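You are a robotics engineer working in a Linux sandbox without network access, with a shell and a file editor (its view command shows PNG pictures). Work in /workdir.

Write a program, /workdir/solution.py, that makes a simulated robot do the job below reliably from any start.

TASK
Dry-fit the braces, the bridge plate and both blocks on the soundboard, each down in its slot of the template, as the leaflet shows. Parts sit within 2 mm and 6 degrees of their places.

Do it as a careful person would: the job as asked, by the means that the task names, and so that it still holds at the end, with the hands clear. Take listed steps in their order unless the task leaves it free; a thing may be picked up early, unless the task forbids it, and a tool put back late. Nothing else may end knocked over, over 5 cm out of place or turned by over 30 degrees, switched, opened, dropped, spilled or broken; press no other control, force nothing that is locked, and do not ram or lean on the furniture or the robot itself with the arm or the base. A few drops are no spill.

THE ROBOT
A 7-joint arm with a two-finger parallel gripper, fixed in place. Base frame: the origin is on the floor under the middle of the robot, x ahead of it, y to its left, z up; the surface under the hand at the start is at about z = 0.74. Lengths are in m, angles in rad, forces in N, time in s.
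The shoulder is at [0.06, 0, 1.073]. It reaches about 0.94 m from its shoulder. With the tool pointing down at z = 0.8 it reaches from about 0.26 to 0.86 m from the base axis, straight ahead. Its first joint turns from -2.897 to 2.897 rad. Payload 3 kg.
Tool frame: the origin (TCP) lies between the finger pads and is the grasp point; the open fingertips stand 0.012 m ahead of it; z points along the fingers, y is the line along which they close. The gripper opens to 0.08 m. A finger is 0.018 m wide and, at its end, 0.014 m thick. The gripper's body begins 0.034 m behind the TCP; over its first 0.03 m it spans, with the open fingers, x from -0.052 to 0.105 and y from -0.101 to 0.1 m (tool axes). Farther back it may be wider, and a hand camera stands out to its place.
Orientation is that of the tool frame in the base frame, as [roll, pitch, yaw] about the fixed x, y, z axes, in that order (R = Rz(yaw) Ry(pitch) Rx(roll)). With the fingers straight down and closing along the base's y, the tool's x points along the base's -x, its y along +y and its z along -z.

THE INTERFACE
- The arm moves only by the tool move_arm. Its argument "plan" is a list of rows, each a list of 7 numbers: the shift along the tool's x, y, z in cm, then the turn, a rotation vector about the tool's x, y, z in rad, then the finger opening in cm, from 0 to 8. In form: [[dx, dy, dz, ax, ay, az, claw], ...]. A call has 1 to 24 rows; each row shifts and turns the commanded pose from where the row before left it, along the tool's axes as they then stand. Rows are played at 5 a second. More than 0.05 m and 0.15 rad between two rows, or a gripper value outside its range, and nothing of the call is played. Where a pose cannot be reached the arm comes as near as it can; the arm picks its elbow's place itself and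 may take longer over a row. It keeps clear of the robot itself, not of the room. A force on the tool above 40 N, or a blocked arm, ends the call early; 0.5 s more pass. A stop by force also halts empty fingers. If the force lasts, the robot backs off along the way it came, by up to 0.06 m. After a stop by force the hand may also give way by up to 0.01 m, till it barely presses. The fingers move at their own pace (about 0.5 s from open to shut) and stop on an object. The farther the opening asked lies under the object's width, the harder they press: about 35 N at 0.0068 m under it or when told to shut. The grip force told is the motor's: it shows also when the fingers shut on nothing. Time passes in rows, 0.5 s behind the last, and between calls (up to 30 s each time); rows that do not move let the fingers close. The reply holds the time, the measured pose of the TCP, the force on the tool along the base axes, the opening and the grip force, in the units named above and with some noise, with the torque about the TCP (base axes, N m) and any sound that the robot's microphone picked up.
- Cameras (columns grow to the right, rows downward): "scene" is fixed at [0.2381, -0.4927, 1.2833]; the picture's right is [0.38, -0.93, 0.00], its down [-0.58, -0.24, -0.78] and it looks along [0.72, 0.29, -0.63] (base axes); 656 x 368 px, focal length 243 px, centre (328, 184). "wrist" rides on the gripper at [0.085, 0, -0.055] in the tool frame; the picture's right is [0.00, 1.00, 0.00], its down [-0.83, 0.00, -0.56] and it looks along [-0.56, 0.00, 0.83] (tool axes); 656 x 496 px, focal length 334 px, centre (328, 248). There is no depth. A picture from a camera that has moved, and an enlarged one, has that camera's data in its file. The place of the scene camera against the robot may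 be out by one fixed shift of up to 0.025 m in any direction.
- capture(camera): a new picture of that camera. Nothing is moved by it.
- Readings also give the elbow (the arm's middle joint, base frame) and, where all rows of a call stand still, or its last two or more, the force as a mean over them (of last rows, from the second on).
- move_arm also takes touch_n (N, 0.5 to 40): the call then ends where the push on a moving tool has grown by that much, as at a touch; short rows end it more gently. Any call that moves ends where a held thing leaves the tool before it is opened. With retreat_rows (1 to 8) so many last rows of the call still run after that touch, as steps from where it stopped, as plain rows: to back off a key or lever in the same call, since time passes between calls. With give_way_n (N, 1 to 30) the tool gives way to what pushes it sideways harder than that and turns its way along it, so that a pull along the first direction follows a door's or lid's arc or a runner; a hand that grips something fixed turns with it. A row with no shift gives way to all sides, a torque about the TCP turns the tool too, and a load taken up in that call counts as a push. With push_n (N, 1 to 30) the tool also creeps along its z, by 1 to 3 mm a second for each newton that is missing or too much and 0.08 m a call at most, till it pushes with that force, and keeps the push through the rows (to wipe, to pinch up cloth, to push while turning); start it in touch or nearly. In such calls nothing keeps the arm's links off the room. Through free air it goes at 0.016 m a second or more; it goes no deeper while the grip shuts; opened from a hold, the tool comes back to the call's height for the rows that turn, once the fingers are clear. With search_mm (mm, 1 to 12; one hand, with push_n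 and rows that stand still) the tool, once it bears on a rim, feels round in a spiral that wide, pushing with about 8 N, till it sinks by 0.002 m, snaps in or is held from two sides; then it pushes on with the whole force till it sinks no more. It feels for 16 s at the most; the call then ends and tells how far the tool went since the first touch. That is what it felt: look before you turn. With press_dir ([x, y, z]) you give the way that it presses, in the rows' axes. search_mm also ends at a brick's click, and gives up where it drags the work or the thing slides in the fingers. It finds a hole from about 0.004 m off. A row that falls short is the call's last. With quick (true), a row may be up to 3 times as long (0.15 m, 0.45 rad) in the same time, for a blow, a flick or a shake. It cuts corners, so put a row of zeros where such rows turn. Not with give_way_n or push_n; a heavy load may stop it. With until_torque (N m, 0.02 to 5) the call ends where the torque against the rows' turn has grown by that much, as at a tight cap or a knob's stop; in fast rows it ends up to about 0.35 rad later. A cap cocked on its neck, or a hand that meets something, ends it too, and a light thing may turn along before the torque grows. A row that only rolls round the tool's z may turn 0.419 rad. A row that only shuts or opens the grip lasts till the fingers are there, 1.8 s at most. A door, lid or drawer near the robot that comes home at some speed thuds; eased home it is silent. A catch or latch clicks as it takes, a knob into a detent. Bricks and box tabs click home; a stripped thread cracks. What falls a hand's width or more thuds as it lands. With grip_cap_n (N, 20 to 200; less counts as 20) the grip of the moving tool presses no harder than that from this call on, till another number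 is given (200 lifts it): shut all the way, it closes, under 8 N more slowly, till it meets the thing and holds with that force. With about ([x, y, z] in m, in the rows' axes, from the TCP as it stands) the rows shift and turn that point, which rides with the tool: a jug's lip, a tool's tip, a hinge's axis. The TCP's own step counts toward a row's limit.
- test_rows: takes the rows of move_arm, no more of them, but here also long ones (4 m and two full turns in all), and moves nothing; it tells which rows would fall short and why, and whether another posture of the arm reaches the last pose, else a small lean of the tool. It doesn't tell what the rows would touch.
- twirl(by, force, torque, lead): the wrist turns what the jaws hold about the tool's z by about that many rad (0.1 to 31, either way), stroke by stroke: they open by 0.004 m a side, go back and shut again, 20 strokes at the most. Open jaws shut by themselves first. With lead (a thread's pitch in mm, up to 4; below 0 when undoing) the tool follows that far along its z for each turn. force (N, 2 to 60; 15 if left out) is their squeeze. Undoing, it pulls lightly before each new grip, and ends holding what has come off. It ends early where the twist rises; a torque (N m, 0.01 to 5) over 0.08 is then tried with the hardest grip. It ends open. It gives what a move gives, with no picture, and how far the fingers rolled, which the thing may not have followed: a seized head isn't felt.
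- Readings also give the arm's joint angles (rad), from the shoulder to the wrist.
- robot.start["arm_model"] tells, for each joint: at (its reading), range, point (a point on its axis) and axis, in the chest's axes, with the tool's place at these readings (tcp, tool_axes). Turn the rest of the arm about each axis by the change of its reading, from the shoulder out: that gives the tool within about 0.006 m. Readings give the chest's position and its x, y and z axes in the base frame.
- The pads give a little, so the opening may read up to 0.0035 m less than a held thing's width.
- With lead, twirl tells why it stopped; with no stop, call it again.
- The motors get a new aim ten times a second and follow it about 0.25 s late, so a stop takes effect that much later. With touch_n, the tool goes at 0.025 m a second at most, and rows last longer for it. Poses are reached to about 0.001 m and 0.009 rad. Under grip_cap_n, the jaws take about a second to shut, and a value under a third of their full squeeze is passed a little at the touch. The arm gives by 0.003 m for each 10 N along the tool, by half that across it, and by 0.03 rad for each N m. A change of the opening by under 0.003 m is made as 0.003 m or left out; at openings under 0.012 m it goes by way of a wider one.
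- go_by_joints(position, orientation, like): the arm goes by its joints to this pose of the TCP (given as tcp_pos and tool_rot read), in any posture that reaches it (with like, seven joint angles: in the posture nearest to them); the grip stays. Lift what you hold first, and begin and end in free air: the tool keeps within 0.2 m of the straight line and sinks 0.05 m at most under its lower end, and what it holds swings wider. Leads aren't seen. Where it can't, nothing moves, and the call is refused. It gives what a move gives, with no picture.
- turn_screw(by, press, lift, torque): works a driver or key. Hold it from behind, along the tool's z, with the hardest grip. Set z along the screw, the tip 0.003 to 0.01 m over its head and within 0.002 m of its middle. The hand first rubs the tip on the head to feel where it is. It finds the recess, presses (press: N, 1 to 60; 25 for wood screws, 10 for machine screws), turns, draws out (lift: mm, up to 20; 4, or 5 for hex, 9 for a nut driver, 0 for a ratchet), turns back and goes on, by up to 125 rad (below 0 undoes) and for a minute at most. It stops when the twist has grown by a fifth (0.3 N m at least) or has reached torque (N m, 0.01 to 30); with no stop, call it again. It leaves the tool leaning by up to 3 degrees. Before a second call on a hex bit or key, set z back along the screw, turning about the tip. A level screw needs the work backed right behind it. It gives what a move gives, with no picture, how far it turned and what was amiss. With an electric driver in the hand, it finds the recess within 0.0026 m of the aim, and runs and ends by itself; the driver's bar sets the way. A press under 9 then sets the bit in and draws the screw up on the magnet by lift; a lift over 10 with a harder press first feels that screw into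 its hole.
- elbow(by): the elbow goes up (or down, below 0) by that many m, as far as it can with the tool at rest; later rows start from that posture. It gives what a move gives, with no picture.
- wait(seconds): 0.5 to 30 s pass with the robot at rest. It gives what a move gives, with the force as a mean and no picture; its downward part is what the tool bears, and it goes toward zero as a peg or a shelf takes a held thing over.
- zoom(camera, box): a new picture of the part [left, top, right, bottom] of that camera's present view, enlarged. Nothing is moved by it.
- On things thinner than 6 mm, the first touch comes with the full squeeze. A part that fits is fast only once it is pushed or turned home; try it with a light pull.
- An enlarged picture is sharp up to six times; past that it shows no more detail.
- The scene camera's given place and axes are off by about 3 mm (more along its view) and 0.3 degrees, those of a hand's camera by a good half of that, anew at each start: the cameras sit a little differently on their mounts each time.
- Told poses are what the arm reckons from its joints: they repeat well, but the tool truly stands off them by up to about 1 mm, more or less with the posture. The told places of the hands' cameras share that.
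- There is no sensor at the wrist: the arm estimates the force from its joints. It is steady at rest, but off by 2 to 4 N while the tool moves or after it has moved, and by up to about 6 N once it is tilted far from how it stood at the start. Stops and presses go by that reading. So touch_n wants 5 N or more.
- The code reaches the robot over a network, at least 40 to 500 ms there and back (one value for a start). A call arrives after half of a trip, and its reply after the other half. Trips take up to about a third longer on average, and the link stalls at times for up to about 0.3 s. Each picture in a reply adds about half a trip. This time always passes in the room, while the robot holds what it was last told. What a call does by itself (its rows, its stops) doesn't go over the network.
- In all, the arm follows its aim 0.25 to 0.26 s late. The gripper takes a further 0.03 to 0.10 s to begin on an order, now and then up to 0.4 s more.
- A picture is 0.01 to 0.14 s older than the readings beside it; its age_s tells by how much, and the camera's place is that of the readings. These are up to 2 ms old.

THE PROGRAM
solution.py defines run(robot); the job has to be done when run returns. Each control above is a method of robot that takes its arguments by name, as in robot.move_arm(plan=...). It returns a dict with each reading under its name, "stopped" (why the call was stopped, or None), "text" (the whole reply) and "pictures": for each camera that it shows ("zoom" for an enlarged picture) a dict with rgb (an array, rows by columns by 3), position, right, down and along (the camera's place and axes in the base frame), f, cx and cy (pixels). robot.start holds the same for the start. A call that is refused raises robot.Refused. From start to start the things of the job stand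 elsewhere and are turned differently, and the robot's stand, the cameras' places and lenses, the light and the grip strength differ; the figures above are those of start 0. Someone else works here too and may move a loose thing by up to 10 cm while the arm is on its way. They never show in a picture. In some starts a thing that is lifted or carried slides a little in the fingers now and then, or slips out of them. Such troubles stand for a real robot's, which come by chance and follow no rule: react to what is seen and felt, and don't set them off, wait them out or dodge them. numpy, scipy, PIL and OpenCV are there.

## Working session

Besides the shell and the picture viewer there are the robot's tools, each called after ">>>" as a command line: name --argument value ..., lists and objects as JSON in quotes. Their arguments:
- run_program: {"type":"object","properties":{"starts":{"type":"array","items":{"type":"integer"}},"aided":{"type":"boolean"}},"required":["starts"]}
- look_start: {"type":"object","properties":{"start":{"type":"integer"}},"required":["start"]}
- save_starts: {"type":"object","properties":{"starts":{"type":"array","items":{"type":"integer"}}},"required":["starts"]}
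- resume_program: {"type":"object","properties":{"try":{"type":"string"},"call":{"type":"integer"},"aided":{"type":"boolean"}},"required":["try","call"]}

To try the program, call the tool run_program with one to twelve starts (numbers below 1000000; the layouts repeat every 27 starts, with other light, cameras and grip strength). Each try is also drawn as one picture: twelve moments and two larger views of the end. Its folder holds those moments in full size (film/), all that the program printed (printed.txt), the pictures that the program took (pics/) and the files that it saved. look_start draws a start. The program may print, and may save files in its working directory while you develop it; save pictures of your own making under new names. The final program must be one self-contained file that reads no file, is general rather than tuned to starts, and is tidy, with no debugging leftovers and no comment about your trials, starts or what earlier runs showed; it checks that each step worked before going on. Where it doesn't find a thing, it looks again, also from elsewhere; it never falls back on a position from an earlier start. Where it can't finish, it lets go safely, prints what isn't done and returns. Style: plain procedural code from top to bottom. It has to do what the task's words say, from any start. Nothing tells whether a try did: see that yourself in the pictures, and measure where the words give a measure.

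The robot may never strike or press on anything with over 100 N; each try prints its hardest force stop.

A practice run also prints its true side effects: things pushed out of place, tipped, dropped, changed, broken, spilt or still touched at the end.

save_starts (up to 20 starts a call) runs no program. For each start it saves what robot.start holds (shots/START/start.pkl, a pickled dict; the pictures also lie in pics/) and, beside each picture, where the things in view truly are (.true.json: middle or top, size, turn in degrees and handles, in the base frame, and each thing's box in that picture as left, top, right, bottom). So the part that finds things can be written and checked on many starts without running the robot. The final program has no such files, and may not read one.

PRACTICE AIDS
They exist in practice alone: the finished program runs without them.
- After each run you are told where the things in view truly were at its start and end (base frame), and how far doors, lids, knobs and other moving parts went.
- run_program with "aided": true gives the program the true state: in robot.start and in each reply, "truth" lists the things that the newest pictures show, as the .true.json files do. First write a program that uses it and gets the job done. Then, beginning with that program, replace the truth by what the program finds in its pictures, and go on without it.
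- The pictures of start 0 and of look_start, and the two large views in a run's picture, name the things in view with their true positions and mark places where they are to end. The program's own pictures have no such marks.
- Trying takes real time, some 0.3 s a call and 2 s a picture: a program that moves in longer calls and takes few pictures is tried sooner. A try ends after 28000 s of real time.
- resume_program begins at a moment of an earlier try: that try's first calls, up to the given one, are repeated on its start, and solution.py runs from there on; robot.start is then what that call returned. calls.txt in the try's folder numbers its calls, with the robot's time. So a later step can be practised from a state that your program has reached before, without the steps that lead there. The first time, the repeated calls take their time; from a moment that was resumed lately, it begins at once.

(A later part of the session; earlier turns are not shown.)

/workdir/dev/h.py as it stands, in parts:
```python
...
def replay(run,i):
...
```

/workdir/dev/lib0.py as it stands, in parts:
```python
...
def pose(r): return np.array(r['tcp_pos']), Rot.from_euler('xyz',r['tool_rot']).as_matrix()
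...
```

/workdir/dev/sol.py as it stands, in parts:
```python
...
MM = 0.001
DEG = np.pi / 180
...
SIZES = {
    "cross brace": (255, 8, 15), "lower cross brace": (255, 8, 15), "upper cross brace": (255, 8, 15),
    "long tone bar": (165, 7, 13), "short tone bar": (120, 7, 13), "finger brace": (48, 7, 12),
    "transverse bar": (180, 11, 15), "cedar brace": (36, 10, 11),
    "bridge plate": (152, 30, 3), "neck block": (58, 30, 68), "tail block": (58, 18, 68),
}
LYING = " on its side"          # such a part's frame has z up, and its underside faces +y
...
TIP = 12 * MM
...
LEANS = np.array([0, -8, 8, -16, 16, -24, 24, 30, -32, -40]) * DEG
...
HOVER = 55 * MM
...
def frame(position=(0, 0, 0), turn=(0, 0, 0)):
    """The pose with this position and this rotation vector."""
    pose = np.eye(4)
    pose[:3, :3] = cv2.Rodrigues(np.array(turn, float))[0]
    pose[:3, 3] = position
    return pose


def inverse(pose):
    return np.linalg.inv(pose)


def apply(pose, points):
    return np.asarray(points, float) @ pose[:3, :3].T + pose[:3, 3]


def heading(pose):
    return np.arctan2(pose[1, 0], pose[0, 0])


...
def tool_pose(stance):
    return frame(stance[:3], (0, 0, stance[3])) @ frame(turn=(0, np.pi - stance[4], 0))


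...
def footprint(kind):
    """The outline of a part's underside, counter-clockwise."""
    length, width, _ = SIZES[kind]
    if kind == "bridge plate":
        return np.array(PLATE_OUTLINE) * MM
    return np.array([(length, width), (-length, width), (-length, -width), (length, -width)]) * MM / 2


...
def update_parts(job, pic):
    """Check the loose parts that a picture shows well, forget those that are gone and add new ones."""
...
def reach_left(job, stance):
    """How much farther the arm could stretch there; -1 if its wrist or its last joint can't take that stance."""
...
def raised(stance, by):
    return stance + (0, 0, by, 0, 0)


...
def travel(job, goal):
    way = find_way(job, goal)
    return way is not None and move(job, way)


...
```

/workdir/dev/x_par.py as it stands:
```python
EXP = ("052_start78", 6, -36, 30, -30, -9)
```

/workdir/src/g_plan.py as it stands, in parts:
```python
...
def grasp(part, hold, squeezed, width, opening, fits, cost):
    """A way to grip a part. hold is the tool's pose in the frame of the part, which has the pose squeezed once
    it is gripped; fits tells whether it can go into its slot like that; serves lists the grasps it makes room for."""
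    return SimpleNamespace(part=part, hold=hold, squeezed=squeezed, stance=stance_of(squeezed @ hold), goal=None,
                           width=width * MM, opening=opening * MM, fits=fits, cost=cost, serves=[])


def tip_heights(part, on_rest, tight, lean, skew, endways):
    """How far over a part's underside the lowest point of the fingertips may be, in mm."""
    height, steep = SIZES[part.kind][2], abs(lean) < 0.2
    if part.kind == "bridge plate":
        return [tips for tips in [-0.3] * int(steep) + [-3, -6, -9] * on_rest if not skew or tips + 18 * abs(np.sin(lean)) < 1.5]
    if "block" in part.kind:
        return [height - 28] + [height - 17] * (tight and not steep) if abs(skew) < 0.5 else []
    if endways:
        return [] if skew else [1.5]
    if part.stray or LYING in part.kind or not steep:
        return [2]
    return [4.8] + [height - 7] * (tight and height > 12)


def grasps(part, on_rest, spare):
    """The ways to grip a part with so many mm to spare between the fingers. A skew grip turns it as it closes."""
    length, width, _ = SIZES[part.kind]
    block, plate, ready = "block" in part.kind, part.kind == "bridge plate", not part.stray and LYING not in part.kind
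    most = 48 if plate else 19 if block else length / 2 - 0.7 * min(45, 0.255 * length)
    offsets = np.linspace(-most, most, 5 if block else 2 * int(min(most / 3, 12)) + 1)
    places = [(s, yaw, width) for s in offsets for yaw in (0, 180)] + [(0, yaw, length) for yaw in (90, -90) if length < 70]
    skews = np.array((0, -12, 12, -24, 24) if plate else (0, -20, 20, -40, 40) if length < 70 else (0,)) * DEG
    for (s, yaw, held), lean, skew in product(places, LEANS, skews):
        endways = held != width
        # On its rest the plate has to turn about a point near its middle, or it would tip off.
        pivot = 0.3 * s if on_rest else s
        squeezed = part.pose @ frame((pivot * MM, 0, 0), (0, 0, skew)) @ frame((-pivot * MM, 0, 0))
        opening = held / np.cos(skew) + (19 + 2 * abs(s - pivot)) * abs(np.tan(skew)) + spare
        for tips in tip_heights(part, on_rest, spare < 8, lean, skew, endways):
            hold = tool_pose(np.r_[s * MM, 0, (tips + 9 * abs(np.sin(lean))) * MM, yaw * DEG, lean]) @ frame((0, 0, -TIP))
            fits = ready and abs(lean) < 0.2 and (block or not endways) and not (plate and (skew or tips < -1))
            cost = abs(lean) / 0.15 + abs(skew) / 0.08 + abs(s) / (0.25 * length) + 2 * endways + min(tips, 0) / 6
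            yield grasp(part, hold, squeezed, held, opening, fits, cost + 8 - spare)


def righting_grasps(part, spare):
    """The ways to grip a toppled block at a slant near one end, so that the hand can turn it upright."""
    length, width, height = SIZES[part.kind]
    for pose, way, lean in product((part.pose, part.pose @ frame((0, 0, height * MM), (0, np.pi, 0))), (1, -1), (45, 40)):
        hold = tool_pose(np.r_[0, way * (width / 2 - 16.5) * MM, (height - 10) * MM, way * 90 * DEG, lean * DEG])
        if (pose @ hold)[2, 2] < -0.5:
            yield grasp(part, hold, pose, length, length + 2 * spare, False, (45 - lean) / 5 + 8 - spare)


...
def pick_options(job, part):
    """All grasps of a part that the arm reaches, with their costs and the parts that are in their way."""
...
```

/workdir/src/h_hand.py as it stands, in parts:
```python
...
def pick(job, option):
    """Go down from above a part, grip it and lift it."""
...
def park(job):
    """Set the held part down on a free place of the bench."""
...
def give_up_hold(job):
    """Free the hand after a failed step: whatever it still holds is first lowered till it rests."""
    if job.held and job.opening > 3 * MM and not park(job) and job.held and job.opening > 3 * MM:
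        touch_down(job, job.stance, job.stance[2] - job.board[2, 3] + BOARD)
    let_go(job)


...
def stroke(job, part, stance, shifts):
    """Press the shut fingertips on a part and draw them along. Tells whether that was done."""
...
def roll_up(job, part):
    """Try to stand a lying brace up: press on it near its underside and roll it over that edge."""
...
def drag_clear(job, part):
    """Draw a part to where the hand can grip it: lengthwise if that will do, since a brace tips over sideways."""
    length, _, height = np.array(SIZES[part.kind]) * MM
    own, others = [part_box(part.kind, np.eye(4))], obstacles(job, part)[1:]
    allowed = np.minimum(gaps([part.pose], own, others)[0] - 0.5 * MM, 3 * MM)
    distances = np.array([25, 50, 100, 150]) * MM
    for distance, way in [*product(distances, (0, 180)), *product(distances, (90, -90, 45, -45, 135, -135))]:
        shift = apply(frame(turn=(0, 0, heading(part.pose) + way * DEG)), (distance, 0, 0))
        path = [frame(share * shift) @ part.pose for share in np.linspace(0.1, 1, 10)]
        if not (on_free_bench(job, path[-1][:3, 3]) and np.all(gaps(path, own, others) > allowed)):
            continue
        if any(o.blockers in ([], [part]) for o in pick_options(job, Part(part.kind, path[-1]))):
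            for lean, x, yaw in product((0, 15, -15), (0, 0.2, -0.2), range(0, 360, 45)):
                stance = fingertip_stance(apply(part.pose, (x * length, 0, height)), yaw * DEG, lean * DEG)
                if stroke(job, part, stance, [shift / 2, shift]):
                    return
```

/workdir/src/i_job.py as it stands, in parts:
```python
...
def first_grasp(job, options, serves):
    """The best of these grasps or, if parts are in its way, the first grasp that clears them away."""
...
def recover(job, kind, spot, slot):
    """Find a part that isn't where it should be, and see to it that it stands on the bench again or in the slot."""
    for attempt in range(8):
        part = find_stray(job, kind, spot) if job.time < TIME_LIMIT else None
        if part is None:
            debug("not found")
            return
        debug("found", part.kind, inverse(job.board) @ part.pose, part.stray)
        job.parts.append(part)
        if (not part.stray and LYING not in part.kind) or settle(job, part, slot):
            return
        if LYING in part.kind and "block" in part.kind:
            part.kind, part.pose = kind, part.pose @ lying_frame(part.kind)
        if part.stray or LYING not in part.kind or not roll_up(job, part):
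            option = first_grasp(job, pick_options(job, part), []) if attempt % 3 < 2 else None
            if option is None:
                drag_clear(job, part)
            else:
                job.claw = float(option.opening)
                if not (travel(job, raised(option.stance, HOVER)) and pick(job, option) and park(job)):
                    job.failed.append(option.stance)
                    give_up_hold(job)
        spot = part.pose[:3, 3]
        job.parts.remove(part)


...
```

```bash
cd /workdir; cp -r src src_v5; python3 - <<'E'
s=open('src/g_plan.py').read()
old=s[s.index('def grasps(part, on_rest, spare):'):s.index('def righting_grasps')]
new='''def breadth(part, fingers):
    """How far apart, in mm, fingers about a level frame have to be to pass a part."""
    outline = np.pad(footprint(part.kind), ((0, 0), (0, 1)))
    x, y, _ = apply(inverse(fingers) @ part.pose, np.linspace(outline, np.roll(outline, -1, 0), 100)).T / MM
    return round(2 * abs(y[abs(x) < 10]).max(), 1)


def grasps(part, on_rest, spare):
    """The ways to grip a part with so many mm to spare between the fingers. A skew grip turns it as it closes."""
    length, width, _ = SIZES[part.kind]
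    block, plate, ready = "block" in part.kind, part.kind == "bridge plate", not part.stray and LYING not in part.kind
    most = 48 if plate else 19 if block else length / 2 - 0.7 * min(45, 0.255 * length)
    offsets = np.linspace(-most, most, 5 if block else 2 * int(min(most / 3, 12)) + 1)
    places = [(s, yaw, width) for s in offsets for yaw in (0, 180)] + [(0, yaw, length) for yaw in (90, -90) if length < 70]
    skews = np.array((0, -10, 10, -20, 20, -30, 30) if plate else (0, -20, 20, -40, 40) if length < 70 else (0,)) * DEG
    for (s, yaw, held), skew in product(places, skews):
        # A finger that meets one of the plate's slanted ends would drive it away.
        if plate and abs(s) + 0.3 * abs(skew) / DEG > most + 0.1:
            continue
        # On its rest the plate has to turn about a point near its middle, or it would tip off.
        pivot, endways = 0.3 * s if on_rest else s, held != width
        squeezed = part.pose @ frame((pivot * MM, 0, 0), (0, 0, skew)) @ frame((-pivot * MM, 0, 0))
        opening = breadth(part, squeezed @ frame((s * MM, 0, 0), (0, 0, yaw * DEG))) + spare
        for lean in LEANS:
            for tips in tip_heights(part, on_rest, spare < 8, lean, skew, endways):
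                hold = tool_pose(np.r_[s * MM, 0, (tips + 9 * abs(np.sin(lean))) * MM, yaw * DEG, lean]) @ frame((0, 0, -TIP))
                fits = ready and abs(lean) < 0.2 and (block or not endways) and not (plate and (skew or tips < -1))
                cost = abs(lean) / 0.15 + abs(skew) / 0.08 + abs(s) / (0.25 * length) + 2 * endways + min(tips, 0) / 6
                yield grasp(part, hold, squeezed, held, opening, fits, cost + 8 - spare)


'''
open('src/g_plan.py','w').write(s.replace(old,new))
E
python3 dev/build.py dev/x_debug.py; cd dev; cat > a.py <<'E'
from h import *
for run,i in (('052_start78',6),('052_start42',5),('051_start51',6)):
    job,pic=replay(run,i)
    update_parts(job,pic)
    pl=[p for p in job.parts if p.kind=='bridge plate'][0]
    t=time.time(); O=pick_options(job,pl)
    print(run,'plate base',pl.pose[:3,3]*1000,heading(pl.pose)/DEG, 'r',np.hypot(*pl.pose[:2,3]),time.time()-t)
    for o in O[:6]:
        print('  ',apply(o.hold,(0,0,TIP))*1000,o.stance[3:]/DEG,round((heading(o.squeezed)-heading(pl.pose))/DEG),'op',o.opening*1000,'cost %.1f'%o.cost,'r %.1f'%(reach_left(job,o.stance)*1000),[b.kind for b in o.blockers])
E
python3 a.py; cat t_all.py
```

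```text
1458 lines
052_start78 plate base [ 770.5 -521.8  752.5] 28.269239249860572 r 0.9305696351465179 4.9931559562683105
   [-36.    0.   -4.5] [-1.7 30. ] -30 op 72.2 cost 15.4 r 6.0 []
   [-32.    0.   -4.5] [-1.7 30. ] -30 op 73.4 cost 16.2 r 3.5 []
   [-28.    0.   -4.5] [-1.7 30. ] -30 op 74.6 cost 17.1 r 1.0 []
   [-36.    0.   -4.5] [-1.7 30. ] -30 op 68.70000000000002 cost 17.9 r 6.0 []
   [-32.    0.   -4.5] [-1.7 30. ] -30 op 69.9 cost 18.7 r 3.5 []
   [-28.    0.   -4.5] [-1.7 30. ] -30 op 71.1 cost 19.8 r 1.0 []
052_start42 plate base [ 770.  -521.9  752.8] 19.865709752361496 r 0.9301985416366207 5.028671026229858
   [-36.    0.   -5.3] [-10.1  24. ] -30 op 72.2 cost 11.0 r 5.3 []
   [-40.    0.   -4.5] [-0.1 30. ] -20 op 61.5 cost 11.1 r 8.6 []
   [-36.    0.   -2.3] [-10.1  24. ] -30 op 72.2 cost 11.3 r 6.0 []
   [-36.    0.   -4.5] [-0.1 30. ] -20 op 62.300000000000004 cost 11.9 r 5.9 []
   [-32.    0.   -5.3] [-10.1  24. ] -30 op 73.4 cost 11.9 r 2.3 []
   [-32.    0.   -4.5] [-10.1  30. ] -30 op 73.4 cost 11.9 r 13.1 []
051_start51 plate base [ 773.3 -522.   753. ] 28.052829846272665 r 0.9330363526368485 5.043161392211914
   [-36.    0.   -4.5] [-1.9 30. ] -30 op 72.2 cost 17.0 r 4.2 []
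   [-32.    0.   -4.5] [-1.9 30. ] -30 op 73.4 cost 17.9 r 1.7 []
   [-36.    0.   -4.5] [-1.9 30. ] -30 op 68.70000000000002 cost 18.7 r 4.2 []
   [-32.    0.   -4.5] [-1.9 30. ] -30 op 69.9 cost 19.6 r 1.7 []
from h import *
import sys
L=pickle.load(open('layouts.pkl','rb'))
rng=np.random.default_rng(int(sys.argv[1]))
for s in map(int,sys.argv[2:]):
    board,P=L[s]; k=int(sys.argv[1])>0
    job=SimpleNamespace(board=board,parts=[Part(n,p@frame((*k*rng.normal(0,0.001,2),0),(0,0,k*rng.normal(0,0.015)))) for n,p in P],held=None,riser=None,shoulder=np.array([0.06,0,1.073]),failed=[],stance=np.array([.663,.266,.98,1.57,-.16]),opening=0.04,claw=0.04)
    out=[]; t=time.time()
    for slot in SLOTS:
      for n in range(7):
        C=candidates(job,slot[0])
        if not C: out.append('-'); break
        o=next_move(job,slot,C)
        if o is None: out.append(slot[0]+' NONE'); break
        job.claw=job.opening=o.opening
        w=find_way(job,raised(o.stance,HOVER))
        txt=f"{o.part.kind[:6]} s={o.hold[0,3]*1000:.0f} z={o.hold[2,3]*1000:.0f} yaw={o.stance[3]/DEG:.0f} lean={o.stance[4]/DEG:.0f} sk={wrap(heading(o.squeezed)-heading(o.part.pose))/DEG:.0f} c={o.cost:.0f} r={reach_left(job,o.stance)*1000:.0f}"+('' if w else ' NOWAY')
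        job.stance=raised(o.stance,0.025); job.held=o.part; job.waiting=o.serves; job.grip=inverse(o.hold); job.claw=job.opening=o.width
        if o.part.kind=='bridge plate' and job.riser is None: job.riser=o.part.pose
        if o.goal is not None:
            w=find_way(job,raised(stance_of(o.goal@o.hold),0.019))
            if not w or 'NOWAY' in txt or o.cost>9: out.append(txt+(' fit' if w else ' NOFITWAY'))
            o.part.pose=o.goal; o.part.slot=slot; job.held=None; job.stance=raised(stance_of(o.goal@o.hold),0.1); break
        for n,pl in enumerate(parking_places(job,o.part,o.hold,o.width+0.008)):
            w=find_way(job,raised(stance_of(pl@o.hold),0.015))
            if w: break
        else: out.append(txt+' NOPARK'); job.held=None; break
        o.part.pose=pl; out.append(txt+" park"); job.held=None; job.stance=raised(stance_of(pl@o.hold),0.045)
      else: out.append('LOOP')
    print(s,round(time.time()-t),'s:',' | '.join(out),flush=True)
```

```bash
cd /workdir; python3 - <<'E'
s=open('src/h_hand.py').read()
s=s.replace('''    """Draw a part to where the hand can grip it: lengthwise if that will do, since a brace tips over sideways."""''','''    """Draw a part to where the hand can grip it, if possible lengthwise: a brace tips over sideways."""''')
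s=s.replace('''                if stroke(job, part, stance, [shift / 2, shift]):
                    return
''','''                if stroke(job, part, stance, [shift / 2, shift]):
                    return True
    return False
''')
open('src/h_hand.py','w').write(s)
s=open('src/i_job.py').read()
old=s[s.index("        if part.stray or LYING not in part.kind or not roll_up"):s.index("        spot = part.pose[:3, 3]\n")]
new='''        if part.stray or LYING not in part.kind or not roll_up(job, part):
            option = first_grasp(job, pick_options(job, part), [])
            dragged = (option is None or attempt % 3 == 2) and drag_clear(job, part)
            if option is None and not dragged:
                return
            if not dragged:
                job.claw = float(option.opening)
                if not (travel(job, raised(option.stance, HOVER)) and pick(job, option) and park(job)):
                    job.failed.append(option.stance)
                    give_up_hold(job)
'''
open('src/i_job.py','w').write(s.replace(old,new))
E
python3 dev/build.py dev/x_debug.py
```

```text
1460 lines
```

>>> run_program --starts '[78,69,54,57,85,60,61,66,67,68,71,74]' --aided true

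```text
start 78: the program ran to its end; ended at 872 s after 362 calls; force stops 0; side effects: none; picture: runs/055_start78/film.png
truly, at the start (base frame, m): lower cross brace middle [0.749, 0.216, 0.748], turned 0.0 degrees; upper cross brace middle [0.742, 0.255, 0.747], turned 2.0 degrees; transverse bar middle [0.638, 0.297, 0.747], turned 3.0 degrees; long tone bar middle [0.677, 0.342, 0.746], turned 4.0 degrees; short tone bar middle [0.634, 0.396, 0.746], turned 24.0 degrees; finger brace middle [0.547, -0.337, 0.746], turned -33.0 degrees; finger brace middle [0.615, -0.352, 0.746], turned -8.0 degrees; finger brace middle [0.457, -0.37, 0.746], turned 6.0 degrees; finger brace middle [0.609, -0.324, 0.746], turned 5.0 degrees; finger brace middle [0.648, -0.476, 0.746], turned 29.0 degrees; finger brace middle [0.608, -0.431, 0.746], turned 19.0 degrees; cedar brace middle [0.48, -0.428, 0.745], turned -26.0 degrees; cedar brace middle [0.755, -0.387, 0.745], turned 32.0 degrees; cedar brace middle [0.456, -0.47, 0.745], turned 22.0 degrees; cedar brace middle [0.59, -0.549, 0.745], turned -28.0 degrees; neck block middle [0.864, -0.324, 0.774], turned -101.0 degrees
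truly, at the end (base frame, m): lower cross brace middle [0.635, -0.055, 0.768], turned -45.0 degrees; upper cross brace middle [0.695, -0.055, 0.768], turned -135.0 degrees; transverse bar middle [0.665, -0.207, 0.768], turned 0.0 degrees; long tone bar middle [0.67, 0.042, 0.767], turned 13.0 degrees; short tone bar middle [0.641, 0.07, 0.767], turned 13.0 degrees; finger brace middle [0.614, -0.08, 0.767], turned -135.0 degrees; finger brace middle [0.585, -0.051, 0.767], turned 45.0 degrees; finger brace middle [0.716, -0.08, 0.767], turned -45.0 degrees; finger brace middle [0.557, -0.023, 0.767], turned 45.0 degrees; finger brace middle [0.773, -0.023, 0.767], turned -45.0 degrees; finger brace middle [0.744, -0.051, 0.767], turned -45.0 degrees; cedar brace middle [0.722, -0.237, 0.766], turned 0.0 degrees; cedar brace middle [0.608, -0.238, 0.766], turned 0.0 degrees; cedar brace middle [0.613, -0.176, 0.766], turned 90.0 degrees; cedar brace middle [0.717, -0.175, 0.766], turned -91.0 degrees; neck block middle [0.665, -0.256, 0.795], turned -90.0 degrees
All parts sit in their slots.

start 69: the program ran to its end; ended at 1034 s after 365 calls; force stops 0; side effects: none; picture: runs/055_start69/film.png
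truly, at the start (base frame, m): lower cross brace middle [0.669, 0.19, 0.748], turned -4.0 degrees; upper cross brace middle [0.718, 0.243, 0.747], turned 0.0 degrees; transverse bar middle [0.669, 0.287, 0.747], turned -6.0 degrees; long tone bar middle [0.621, 0.328, 0.746], turned 0.0 degrees; short tone bar middle [0.621, 0.412, 0.746], turned -22.0 degrees; finger brace middle [0.481, -0.353, 0.746], turned 2.0 degrees; finger brace middle [0.626, -0.339, 0.746], turned 7.0 degrees; finger brace middle [0.519, -0.39, 0.746], turned -17.0 degrees; finger brace middle [0.636, -0.393, 0.746], turned -11.0 degrees; finger brace middle [0.552, -0.426, 0.746], turned -5.0 degrees; finger brace middle [0.65, -0.425, 0.746], turned 0.0 degrees; cedar brace middle [0.533, -0.461, 0.745], turned -15.0 degrees; cedar brace middle [0.626, -0.456, 0.745], turned -8.0 degrees; cedar brace middle [0.594, -0.564, 0.745], turned -7.0 degrees; cedar brace middle [0.724, -0.451, 0.745], turned -15.0 degrees; neck block middle [0.812, -0.354, 0.774], turned -59.0 degrees
truly, at the end (base frame, m): lower cross brace middle [0.635, -0.055, 0.768], turned -45.0 degrees; upper cross brace middle [0.695, -0.055, 0.768], turned -135.0 degrees; transverse bar middle [0.666, -0.207, 0.768], turned 0.0 degrees; long tone bar middle [0.67, 0.041, 0.767], turned 13.0 degrees; short tone bar middle [0.641, 0.069, 0.767], turned 13.0 degrees; finger brace middle [0.557, -0.023, 0.767], turned 46.0 degrees; finger brace middle [0.586, -0.051, 0.767], turned 46.0 degrees; finger brace middle [0.716, -0.079, 0.767], turned -45.0 degrees; finger brace middle [0.613, -0.079, 0.767], turned 45.0 degrees; finger brace middle [0.773, -0.022, 0.767], turned -45.0 degrees; finger brace middle [0.745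, -0.052, 0.767], turned 135.0 degrees; cedar brace middle [0.613, -0.175, 0.766], turned -90.0 degrees; cedar brace middle [0.722, -0.238, 0.766], turned 0.0 degrees; cedar brace middle [0.717, -0.176, 0.766], turned -90.0 degrees; cedar brace middle [0.608, -0.238, 0.766], turned 0.0 degrees; neck block middle [0.665, -0.256, 0.795], turned -90.0 degrees
All parts sit in their slots.

start 54: the program ran to its end; ended at 811 s after 325 calls; force stops 1, the hardest at 40 N; side effects: none; picture: runs/055_start54/film.png
truly, at the start (base frame, m): lower cross brace middle [0.686, 0.226, 0.748], turned -2.0 degrees; upper cross brace middle [0.714, 0.257, 0.747], turned 0.0 degrees; transverse bar middle [0.781, 0.197, 0.747], turned 1.0 degrees; long tone bar middle [0.578, 0.323, 0.746], turned 7.0 degrees; short tone bar middle [0.559, 0.387, 0.746], turned -23.0 degrees; finger brace middle [0.581, -0.326, 0.746], turned -5.0 degrees; finger brace middle [0.721, -0.358, 0.746], turned -16.0 degrees; finger brace middle [0.498, -0.336, 0.746], turned -3.0 degrees; finger brace middle [0.625, -0.374, 0.746], turned 30.0 degrees; finger brace middle [0.624, -0.481, 0.746], turned -17.0 degrees; finger brace middle [0.62, -0.442, 0.746], turned -11.0 degrees; cedar brace middle [0.501, -0.426, 0.745], turned -21.0 degrees; cedar brace middle [0.535, -0.465, 0.745], turned -22.0 degrees; cedar brace middle [0.52, -0.508, 0.745], turned 7.0 degrees; neck block middle [0.823, -0.347, 0.774], turned -93.0 degrees; tail block middle [0.751, -0.411, 0.774], turned -115.0 degrees
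truly, at the end (base frame, m): lower cross brace middle [0.635, -0.054, 0.768], turned -45.0 degrees; upper cross brace middle [0.695, -0.054, 0.768], turned -135.0 degrees; transverse bar middle [0.665, -0.207, 0.768], turned 0.0 degrees; long tone bar middle [0.67, 0.041, 0.767], turned 13.0 degrees; short tone bar middle [0.641, 0.069, 0.767], turned 13.0 degrees; finger brace middle [0.557, -0.023, 0.767], turned 46.0 degrees; finger brace middle [0.614, -0.079, 0.767], turned 45.0 degrees; finger brace middle [0.585, -0.051, 0.767], turned 45.0 degrees; finger brace middle [0.716, -0.079, 0.767], turned -45.0 degrees; finger brace middle [0.773, -0.022, 0.767], turned -45.0 degrees; finger brace middle [0.744, -0.051, 0.767], turned -45.0 degrees; cedar brace middle [0.722, -0.238, 0.766], turned 0.0 degrees; cedar brace middle [0.613, -0.175, 0.766], turned -90.0 degrees; cedar brace middle [0.717, -0.176, 0.766], turned 90.0 degrees; cedar brace middle [0.608, -0.238, 0.766], turned 0.0 degrees; neck block middle [0.665, -0.257, 0.795], turned -90.0 degrees
All parts sit in their slots.

start 57: the program ran to its end; ended at 824 s after 339 calls; force stops 0; side effects: none; picture: runs/055_start57/film.png
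truly, at the start (base frame, m): lower cross brace middle [0.752, 0.192, 0.748], turned -13.0 degrees; upper cross brace middle [0.704, 0.254, 0.747], turned -1.0 degrees; transverse bar middle [0.731, 0.302, 0.747], turned 0.0 degrees; long tone bar middle [0.626, 0.336, 0.746], turned -1.0 degrees; short tone bar middle [0.772, 0.399, 0.746], turned 21.0 degrees; finger brace middle [0.556, -0.337, 0.746], turned -3.0 degrees; finger brace middle [0.667, -0.343, 0.746], turned -6.0 degrees; finger brace middle [0.585, -0.401, 0.746], turned -3.0 degrees; finger brace middle [0.666, -0.378, 0.746], turned 4.0 degrees; finger brace middle [0.453, -0.31, 0.746], turned 20.0 degrees; finger brace middle [0.592, -0.465, 0.746], turned 26.0 degrees; cedar brace middle [0.506, -0.373, 0.745], turned 12.0 degrees; cedar brace middle [0.675, -0.46, 0.745], turned 7.0 degrees; cedar brace middle [0.574, -0.521, 0.745], turned 17.0 degrees; cedar brace middle [0.532, -0.458, 0.745], turned -29.0 degrees; neck block middle [0.745, -0.35, 0.774], turned -113.0 degrees
truly, at the end (base frame, m): lower cross brace middle [0.635, -0.055, 0.768], turned -45.0 degrees; upper cross brace middle [0.695, -0.055, 0.768], turned -135.0 degrees; transverse bar middle [0.665, -0.207, 0.768], turned 0.0 degrees; long tone bar middle [0.67, 0.041, 0.767], turned 13.0 degrees; short tone bar middle [0.641, 0.069, 0.767], turned 13.0 degrees; finger brace middle [0.585, -0.052, 0.767], turned 45.0 degrees; finger brace middle [0.614, -0.079, 0.767], turned 46.0 degrees; finger brace middle [0.744, -0.051, 0.767], turned -45.0 degrees; finger brace middle [0.717, -0.08, 0.767], turned -45.0 degrees; finger brace middle [0.557, -0.023, 0.767], turned 45.0 degrees; finger brace middle [0.773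, -0.023, 0.767], turned -45.0 degrees; cedar brace middle [0.608, -0.238, 0.766], turned 0.0 degrees; cedar brace middle [0.722, -0.238, 0.766], turned 0.0 degrees; cedar brace middle [0.717, -0.176, 0.766], turned 90.0 degrees; cedar brace middle [0.613, -0.176, 0.766], turned -90.0 degrees; neck block middle [0.665, -0.257, 0.795], turned -90.0 degrees
All parts sit in their slots.

start 85: the program ran to its end; ended at 1015 s after 399 calls; force stops 0; side effects: none; picture: runs/055_start85/film.png
truly, at the start (base frame, m): lower cross brace middle [0.682, 0.192, 0.748], turned 4.0 degrees; upper cross brace middle [0.674, 0.252, 0.747], turned 2.0 degrees; transverse bar middle [0.71, 0.305, 0.747], turned 1.0 degrees; long tone bar middle [0.68, 0.34, 0.746], turned -5.0 degrees; short tone bar middle [0.626, 0.413, 0.746], turned 6.0 degrees; finger brace middle [0.562, -0.344, 0.746], turned 27.0 degrees; finger brace middle [0.689, -0.351, 0.746], turned -8.0 degrees; finger brace middle [0.516, -0.389, 0.746], turned 11.0 degrees; finger brace middle [0.633, -0.396, 0.746], turned 2.0 degrees; finger brace middle [0.489, -0.317, 0.746], turned -17.0 degrees; finger brace middle [0.644, -0.43, 0.746], turned -2.0 degrees; cedar brace middle [0.479, -0.481, 0.745], turned -17.0 degrees; cedar brace middle [0.726, -0.447, 0.745], turned 6.0 degrees; cedar brace middle [0.603, -0.474, 0.745], turned 26.0 degrees; cedar brace middle [0.755, -0.545, 0.745], turned -25.0 degrees; neck block middle [0.822, -0.368, 0.774], turned -119.0 degrees
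truly, at the end (base frame, m): lower cross brace middle [0.635, -0.055, 0.768], turned -45.0 degrees; upper cross brace middle [0.695, -0.055, 0.768], turned -135.0 degrees; transverse bar middle [0.665, -0.207, 0.768], turned 0.0 degrees; long tone bar middle [0.67, 0.042, 0.767], turned 13.0 degrees; short tone bar middle [0.641, 0.069, 0.767], turned 13.0 degrees; finger brace middle [0.614, -0.08, 0.767], turned 45.0 degrees; finger brace middle [0.557, -0.023, 0.767], turned -135.0 degrees; finger brace middle [0.716, -0.079, 0.767], turned -45.0 degrees; finger brace middle [0.744, -0.051, 0.767], turned -45.0 degrees; finger brace middle [0.585, -0.052, 0.767], turned -134.0 degrees; finger brace middle [0.772, -0.023, 0.767], turned -45.0 degrees; cedar brace middle [0.717, -0.176, 0.766], turned -90.0 degrees; cedar brace middle [0.722, -0.238, 0.766], turned 0.0 degrees; cedar brace middle [0.613, -0.176, 0.766], turned 90.0 degrees; cedar brace middle [0.608, -0.238, 0.766], turned -180.0 degrees; neck block middle [0.665, -0.257, 0.795], turned -90.0 degrees
All parts sit in their slots.

start 60: the program ran to its end; ended at 1061 s after 440 calls; force stops 0; side effects: none; picture: runs/055_start60/film.png
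truly, at the start (base frame, m): lower cross brace middle [0.566, 0.201, 0.748], turned -5.0 degrees; upper cross brace middle [0.607, 0.243, 0.747], turned 3.0 degrees; transverse bar middle [0.607, 0.284, 0.747], turned -4.0 degrees; long tone bar middle [0.613, 0.347, 0.746], turned 1.0 degrees; short tone bar middle [0.673, 0.389, 0.746], turned -4.0 degrees; finger brace middle [0.505, -0.318, 0.746], turned -22.0 degrees; finger brace middle [0.656, -0.336, 0.746], turned 16.0 degrees; finger brace middle [0.437, -0.3, 0.746], turned -18.0 degrees; finger brace middle [0.637, -0.397, 0.746], turned -5.0 degrees; finger brace middle [0.551, -0.376, 0.746], turned -5.0 degrees; finger brace middle [0.626, -0.452, 0.746], turned 14.0 degrees; cedar brace middle [0.519, -0.5, 0.745], turned -28.0 degrees; cedar brace middle [0.512, -0.457, 0.745], turned 36.0 degrees; cedar brace middle [0.445, -0.47, 0.745], turned 7.0 degrees; cedar brace middle [0.652, -0.536, 0.745], turned -7.0 degrees; neck block middle [0.782, -0.342, 0.774], turned -77.0 degrees
truly, at the end (base frame, m): lower cross brace middle [0.635, -0.055, 0.768], turned -45.0 degrees; upper cross brace middle [0.695, -0.055, 0.768], turned -135.0 degrees; transverse bar middle [0.666, -0.207, 0.768], turned 0.0 degrees; long tone bar middle [0.67, 0.042, 0.767], turned 13.0 degrees; short tone bar middle [0.641, 0.069, 0.767], turned 13.0 degrees; finger brace middle [0.557, -0.023, 0.767], turned 45.0 degrees; finger brace middle [0.613, -0.08, 0.767], turned 46.0 degrees; finger brace middle [0.585, -0.052, 0.767], turned 45.0 degrees; finger brace middle [0.744, -0.051, 0.767], turned -45.0 degrees; finger brace middle [0.716, -0.08, 0.767], turned -45.0 degrees; finger brace middle [0.773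, -0.023, 0.767], turned -45.0 degrees; cedar brace middle [0.717, -0.176, 0.766], turned -90.0 degrees; cedar brace middle [0.613, -0.176, 0.766], turned 90.0 degrees; cedar brace middle [0.722, -0.237, 0.766], turned 0.0 degrees; cedar brace middle [0.608, -0.238, 0.766], turned 0.0 degrees; neck block middle [0.665, -0.257, 0.795], turned 90.0 degrees
All parts sit in their slots.

start 61: the program ran to its end; ended at 788 s after 330 calls; force stops 0; side effects: none; picture: runs/055_start61/film.png
truly, at the start (base frame, m): lower cross brace middle [0.692, 0.189, 0.748], turned -2.0 degrees; upper cross brace middle [0.641, 0.244, 0.747], turned 2.0 degrees; transverse bar middle [0.729, 0.3, 0.747], turned 0.0 degrees; long tone bar middle [0.653, 0.339, 0.746], turned 2.0 degrees; short tone bar middle [0.646, 0.391, 0.746], turned 11.0 degrees; finger brace middle [0.452, -0.223, 0.746], turned -10.0 degrees; finger brace middle [0.683, -0.344, 0.746], turned 27.0 degrees; finger brace middle [0.517, -0.341, 0.746], turned -24.0 degrees; finger brace middle [0.58, -0.388, 0.746], turned 4.0 degrees; finger brace middle [0.463, -0.394, 0.746], turned 13.0 degrees; finger brace middle [0.696, -0.398, 0.746], turned 2.0 degrees; cedar brace middle [0.475, -0.434, 0.745], turned -13.0 degrees; cedar brace middle [0.64, -0.478, 0.745], turned -13.0 degrees; cedar brace middle [0.544, -0.493, 0.745], turned -26.0 degrees; cedar brace middle [0.754, -0.527, 0.745], turned -11.0 degrees; neck block middle [0.793, -0.354, 0.774], turned -94.0 degrees
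truly, at the end (base frame, m): lower cross brace middle [0.635, -0.055, 0.768], turned -45.0 degrees; upper cross brace middle [0.695, -0.055, 0.768], turned -135.0 degrees; transverse bar middle [0.665, -0.207, 0.768], turned 0.0 degrees; long tone bar middle [0.67, 0.041, 0.767], turned 13.0 degrees; short tone bar middle [0.641, 0.069, 0.767], turned 13.0 degrees; finger brace middle [0.557, -0.023, 0.767], turned 45.0 degrees; finger brace middle [0.613, -0.08, 0.767], turned 45.0 degrees; finger brace middle [0.585, -0.052, 0.767], turned 45.0 degrees; finger brace middle [0.716, -0.08, 0.767], turned -45.0 degrees; finger brace middle [0.773, -0.023, 0.767], turned -45.0 degrees; finger brace middle [0.745, -0.052, 0.767], turned -45.0 degrees; cedar brace middle [0.722, -0.238, 0.766], turned 0.0 degrees; cedar brace middle [0.613, -0.176, 0.766], turned -90.0 degrees; cedar brace middle [0.717, -0.176, 0.766], turned -90.0 degrees; cedar brace middle [0.608, -0.238, 0.766], turned 0.0 degrees; neck block middle [0.665, -0.257, 0.795], turned -90.0 degrees
All parts sit in their slots.

start 66: the program ran to its end; ended at 958 s after 379 calls; force stops 0; side effects: none; picture: runs/055_start66/film.png
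truly, at the start (base frame, m): lower cross brace middle [0.629, 0.21, 0.748], turned 9.0 degrees; upper cross brace middle [0.66, 0.257, 0.747], turned 0.0 degrees; transverse bar middle [0.662, 0.295, 0.747], turned -1.0 degrees; long tone bar middle [0.687, 0.334, 0.746], turned 7.0 degrees; short tone bar middle [0.736, 0.375, 0.746], turned 9.0 degrees; finger brace middle [0.46, -0.294, 0.746], turned -31.0 degrees; finger brace middle [0.683, -0.331, 0.746], turned 7.0 degrees; finger brace middle [0.485, -0.369, 0.746], turned 28.0 degrees; finger brace middle [0.559, -0.385, 0.746], turned 6.0 degrees; finger brace middle [0.657, -0.384, 0.746], turned -17.0 degrees; finger brace middle [0.568, -0.425, 0.746], turned -5.0 degrees; cedar brace middle [0.581, -0.478, 0.745], turned 14.0 degrees; cedar brace middle [0.657, -0.456, 0.745], turned -26.0 degrees; cedar brace middle [0.501, -0.513, 0.745], turned 33.0 degrees; cedar brace middle [0.593, -0.534, 0.745], turned -2.0 degrees; neck block middle [0.777, -0.362, 0.774], turned -95.0 degrees
truly, at the end (base frame, m): lower cross brace middle [0.635, -0.055, 0.768], turned -45.0 degrees; upper cross brace middle [0.695, -0.054, 0.768], turned -135.0 degrees; transverse bar middle [0.665, -0.207, 0.768], turned 0.0 degrees; long tone bar middle [0.67, 0.042, 0.767], turned 13.0 degrees; short tone bar middle [0.641, 0.069, 0.767], turned 13.0 degrees; finger brace middle [0.585, -0.052, 0.767], turned 45.0 degrees; finger brace middle [0.557, -0.023, 0.767], turned 45.0 degrees; finger brace middle [0.614, -0.079, 0.767], turned 45.0 degrees; finger brace middle [0.716, -0.079, 0.767], turned -45.0 degrees; finger brace middle [0.744, -0.051, 0.767], turned -45.0 degrees; finger brace middle [0.772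, -0.023, 0.767], turned -45.0 degrees; cedar brace middle [0.608, -0.238, 0.766], turned -180.0 degrees; cedar brace middle [0.613, -0.176, 0.766], turned -90.0 degrees; cedar brace middle [0.722, -0.238, 0.766], turned 0.0 degrees; cedar brace middle [0.717, -0.176, 0.766], turned -90.0 degrees; neck block middle [0.665, -0.257, 0.795], turned -90.0 degrees
All parts sit in their slots.

start 67: the program ran to its end; ended at 998 s after 402 calls; force stops 0; side effects: none; picture: runs/055_start67/film.png
truly, at the start (base frame, m): lower cross brace middle [0.787, 0.198, 0.748], turned 3.0 degrees; upper cross brace middle [0.69, 0.25, 0.747], turned 2.0 degrees; transverse bar middle [0.734, 0.294, 0.747], turned -4.0 degrees; long tone bar middle [0.637, 0.336, 0.746], turned 3.0 degrees; short tone bar middle [0.73, 0.383, 0.746], turned 17.0 degrees; finger brace middle [0.479, -0.326, 0.746], turned 31.0 degrees; finger brace middle [0.685, -0.342, 0.746], turned 14.0 degrees; finger brace middle [0.532, -0.381, 0.746], turned 21.0 degrees; finger brace middle [0.623, -0.373, 0.746], turned 34.0 degrees; finger brace middle [0.571, -0.437, 0.746], turned -16.0 degrees; finger brace middle [0.69, -0.411, 0.746], turned -1.0 degrees; cedar brace middle [0.496, -0.425, 0.745], turned -26.0 degrees; cedar brace middle [0.671, -0.456, 0.745], turned -28.0 degrees; cedar brace middle [0.443, -0.454, 0.745], turned -3.0 degrees; neck block middle [0.77, -0.347, 0.774], turned -114.0 degrees; tail block middle [0.791, -0.415, 0.774], turned -77.0 degrees
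truly, at the end (base frame, m): lower cross brace middle [0.635, -0.055, 0.768], turned -45.0 degrees; upper cross brace middle [0.695, -0.055, 0.768], turned -135.0 degrees; transverse bar middle [0.665, -0.206, 0.768], turned 0.0 degrees; long tone bar middle [0.67, 0.041, 0.767], turned 13.0 degrees; short tone bar middle [0.641, 0.069, 0.767], turned 13.0 degrees; finger brace middle [0.585, -0.052, 0.767], turned 46.0 degrees; finger brace middle [0.557, -0.023, 0.767], turned 45.0 degrees; finger brace middle [0.716, -0.079, 0.767], turned -45.0 degrees; finger brace middle [0.613, -0.08, 0.767], turned 45.0 degrees; finger brace middle [0.772, -0.023, 0.767], turned -45.0 degrees; finger brace middle [0.744, -0.051, 0.767], turned -45.0 degrees; cedar brace middle [0.722, -0.238, 0.766], turned 0.0 degrees; cedar brace middle [0.717, -0.175, 0.766], turned -90.0 degrees; cedar brace middle [0.613, -0.176, 0.766], turned -90.0 degrees; cedar brace middle [0.609, -0.238, 0.766], turned -180.0 degrees; neck block middle [0.665, -0.257, 0.795], turned -90.0 degrees
All parts sit in their slots.

start 68: the program ran to its end; ended at 1279 s after 458 calls; force stops 2, the hardest at 40 N; side effects: none; picture: runs/055_start68/film.png
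truly, at the start (base frame, m): lower cross brace middle [0.624, 0.195, 0.748], turned 3.0 degrees; upper cross brace middle [0.674, 0.25, 0.747], turned -2.0 degrees; transverse bar middle [0.689, 0.294, 0.747], turned 0.0 degrees; long tone bar middle [0.608, 0.328, 0.746], turned -2.0 degrees; short tone bar middle [0.59, 0.391, 0.746], turned -9.0 degrees; finger brace middle [0.496, -0.339, 0.746], turned -19.0 degrees; finger brace middle [0.615, -0.342, 0.746], turned 17.0 degrees; finger brace middle [0.572, -0.387, 0.746], turned -15.0 degrees; finger brace middle [0.687, -0.343, 0.746], turned -10.0 degrees; finger brace middle [0.647, -0.474, 0.746], turned 21.0 degrees; finger brace middle [0.646, -0.385, 0.746], turned 27.0 degrees; cedar brace middle [0.456, -0.439, 0.745], turned -26.0 degrees; cedar brace middle [0.722, -0.392, 0.745], turned -11.0 degrees; cedar brace middle [0.581, -0.466, 0.745], turned 28.0 degrees; cedar brace middle [0.654, -0.55, 0.745], turned 11.0 degrees; neck block middle [0.775, -0.341, 0.774], turned -74.0 degrees
truly, at the end (base frame, m): lower cross brace middle [0.635, -0.055, 0.768], turned -45.0 degrees; upper cross brace middle [0.695, -0.055, 0.768], turned -135.0 degrees; transverse bar middle [0.665, -0.206, 0.768], turned 0.0 degrees; long tone bar middle [0.669, 0.041, 0.767], turned 13.0 degrees; short tone bar middle [0.641, 0.069, 0.767], turned 13.0 degrees; finger brace middle [0.586, -0.051, 0.767], turned 46.0 degrees; finger brace middle [0.614, -0.08, 0.767], turned 45.0 degrees; finger brace middle [0.716, -0.079, 0.767], turned -45.0 degrees; finger brace middle [0.557, -0.023, 0.767], turned 45.0 degrees; finger brace middle [0.772, -0.023, 0.767], turned -45.0 degrees; finger brace middle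 [0.744, -0.051, 0.767], turned -45.0 degrees; cedar brace middle [0.613, -0.175, 0.766], turned -90.0 degrees; cedar brace middle [0.722, -0.238, 0.766], turned 0.0 degrees; cedar brace middle [0.717, -0.176, 0.766], turned 90.0 degrees; cedar brace middle [0.609, -0.238, 0.766], turned 0.0 degrees; neck block middle [0.665, -0.257, 0.795], turned -90.0 degrees
All parts sit in their slots.

start 71: the program ran to its end; ended at 852 s after 355 calls; force stops 1, the hardest at 40 N; side effects: none; picture: runs/055_start71/film.png
truly, at the start (base frame, m): lower cross brace middle [0.694, 0.201, 0.748], turned 5.0 degrees; upper cross brace middle [0.693, 0.25, 0.747], turned -4.0 degrees; transverse bar middle [0.635, 0.297, 0.747], turned 1.0 degrees; long tone bar middle [0.707, 0.337, 0.746], turned -3.0 degrees; short tone bar middle [0.708, 0.407, 0.746], turned -39.0 degrees; finger brace middle [0.492, -0.363, 0.746], turned -19.0 degrees; finger brace middle [0.57, -0.329, 0.746], turned -4.0 degrees; finger brace middle [0.641, -0.337, 0.746], turned 2.0 degrees; finger brace middle [0.58, -0.365, 0.746], turned 4.0 degrees; finger brace middle [0.588, -0.403, 0.746], turned -29.0 degrees; finger brace middle [0.729, -0.44, 0.746], turned 3.0 degrees; cedar brace middle [0.484, -0.444, 0.745], turned -5.0 degrees; cedar brace middle [0.615, -0.471, 0.745], turned 12.0 degrees; cedar brace middle [0.693, -0.541, 0.745], turned -23.0 degrees; cedar brace middle [0.617, -0.514, 0.745], turned -23.0 degrees; neck block middle [0.825, -0.354, 0.774], turned -105.0 degrees
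truly, at the end (base frame, m): lower cross brace middle [0.635, -0.055, 0.768], turned -45.0 degrees; upper cross brace middle [0.696, -0.055, 0.768], turned -135.0 degrees; transverse bar middle [0.665, -0.207, 0.768], turned 0.0 degrees; long tone bar middle [0.67, 0.041, 0.767], turned 13.0 degrees; short tone bar middle [0.641, 0.069, 0.767], turned 13.0 degrees; finger brace middle [0.716, -0.08, 0.767], turned -45.0 degrees; finger brace middle [0.558, -0.023, 0.767], turned 45.0 degrees; finger brace middle [0.585, -0.051, 0.767], turned 45.0 degrees; finger brace middle [0.613, -0.08, 0.767], turned 45.0 degrees; finger brace middle [0.745, -0.052, 0.767], turned -45.0 degrees; finger brace middle [0.773, -0.023, 0.767], turned -45.0 degrees; cedar brace middle [0.722, -0.238, 0.766], turned 1.0 degrees; cedar brace middle [0.613, -0.176, 0.766], turned 90.0 degrees; cedar brace middle [0.608, -0.238, 0.766], turned 0.0 degrees; cedar brace middle [0.717, -0.176, 0.766], turned -90.0 degrees; neck block middle [0.665, -0.257, 0.795], turned -90.0 degrees
All parts sit in their slots.

start 74: the program ran to its end; ended at 994 s after 404 calls; force stops 0; side effects: none; picture: runs/055_start74/film.png
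truly, at the start (base frame, m): lower cross brace middle [0.603, 0.204, 0.748], turned 4.0 degrees; upper cross brace middle [0.659, 0.248, 0.747], turned 4.0 degrees; transverse bar middle [0.642, 0.302, 0.747], turned 1.0 degrees; long tone bar middle [0.601, 0.336, 0.746], turned 5.0 degrees; short tone bar middle [0.65, 0.418, 0.746], turned -3.0 degrees; finger brace middle [0.461, -0.265, 0.746], turned 19.0 degrees; finger brace middle [0.618, -0.35, 0.746], turned 30.0 degrees; finger brace middle [0.481, -0.351, 0.746], turned 34.0 degrees; finger brace middle [0.708, -0.339, 0.746], turned -4.0 degrees; finger brace middle [0.551, -0.378, 0.746], turned -21.0 degrees; finger brace middle [0.612, -0.428, 0.746], turned -5.0 degrees; cedar brace middle [0.502, -0.454, 0.745], turned 14.0 degrees; cedar brace middle [0.754, -0.504, 0.745], turned 0.0 degrees; cedar brace middle [0.44, -0.422, 0.745], turned 20.0 degrees; cedar brace middle [0.57, -0.471, 0.745], turned 10.0 degrees; neck block middle [0.793, -0.347, 0.774], turned -79.0 degrees
truly, at the end (base frame, m): lower cross brace middle [0.635, -0.055, 0.768], turned -45.0 degrees; upper cross brace middle [0.695, -0.055, 0.768], turned -135.0 degrees; transverse bar middle [0.666, -0.206, 0.768], turned 0.0 degrees; long tone bar middle [0.67, 0.041, 0.767], turned 13.0 degrees; short tone bar middle [0.641, 0.069, 0.767], turned 13.0 degrees; finger brace middle [0.614, -0.08, 0.767], turned 45.0 degrees; finger brace middle [0.717, -0.079, 0.767], turned -45.0 degrees; finger brace middle [0.744, -0.051, 0.767], turned -45.0 degrees; finger brace middle [0.585, -0.051, 0.767], turned 45.0 degrees; finger brace middle [0.557, -0.023, 0.767], turned 45.0 degrees; finger brace middle [0.772,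 -0.023, 0.767], turned -45.0 degrees; cedar brace middle [0.613, -0.176, 0.766], turned 90.0 degrees; cedar brace middle [0.608, -0.237, 0.766], turned 0.0 degrees; cedar brace middle [0.723, -0.238, 0.766], turned 0.0 degrees; cedar brace middle [0.718, -0.176, 0.766], turned 90.0 degrees; neck block middle [0.665, -0.257, 0.795], turned -90.0 degrees
All parts sit in their slots.
```

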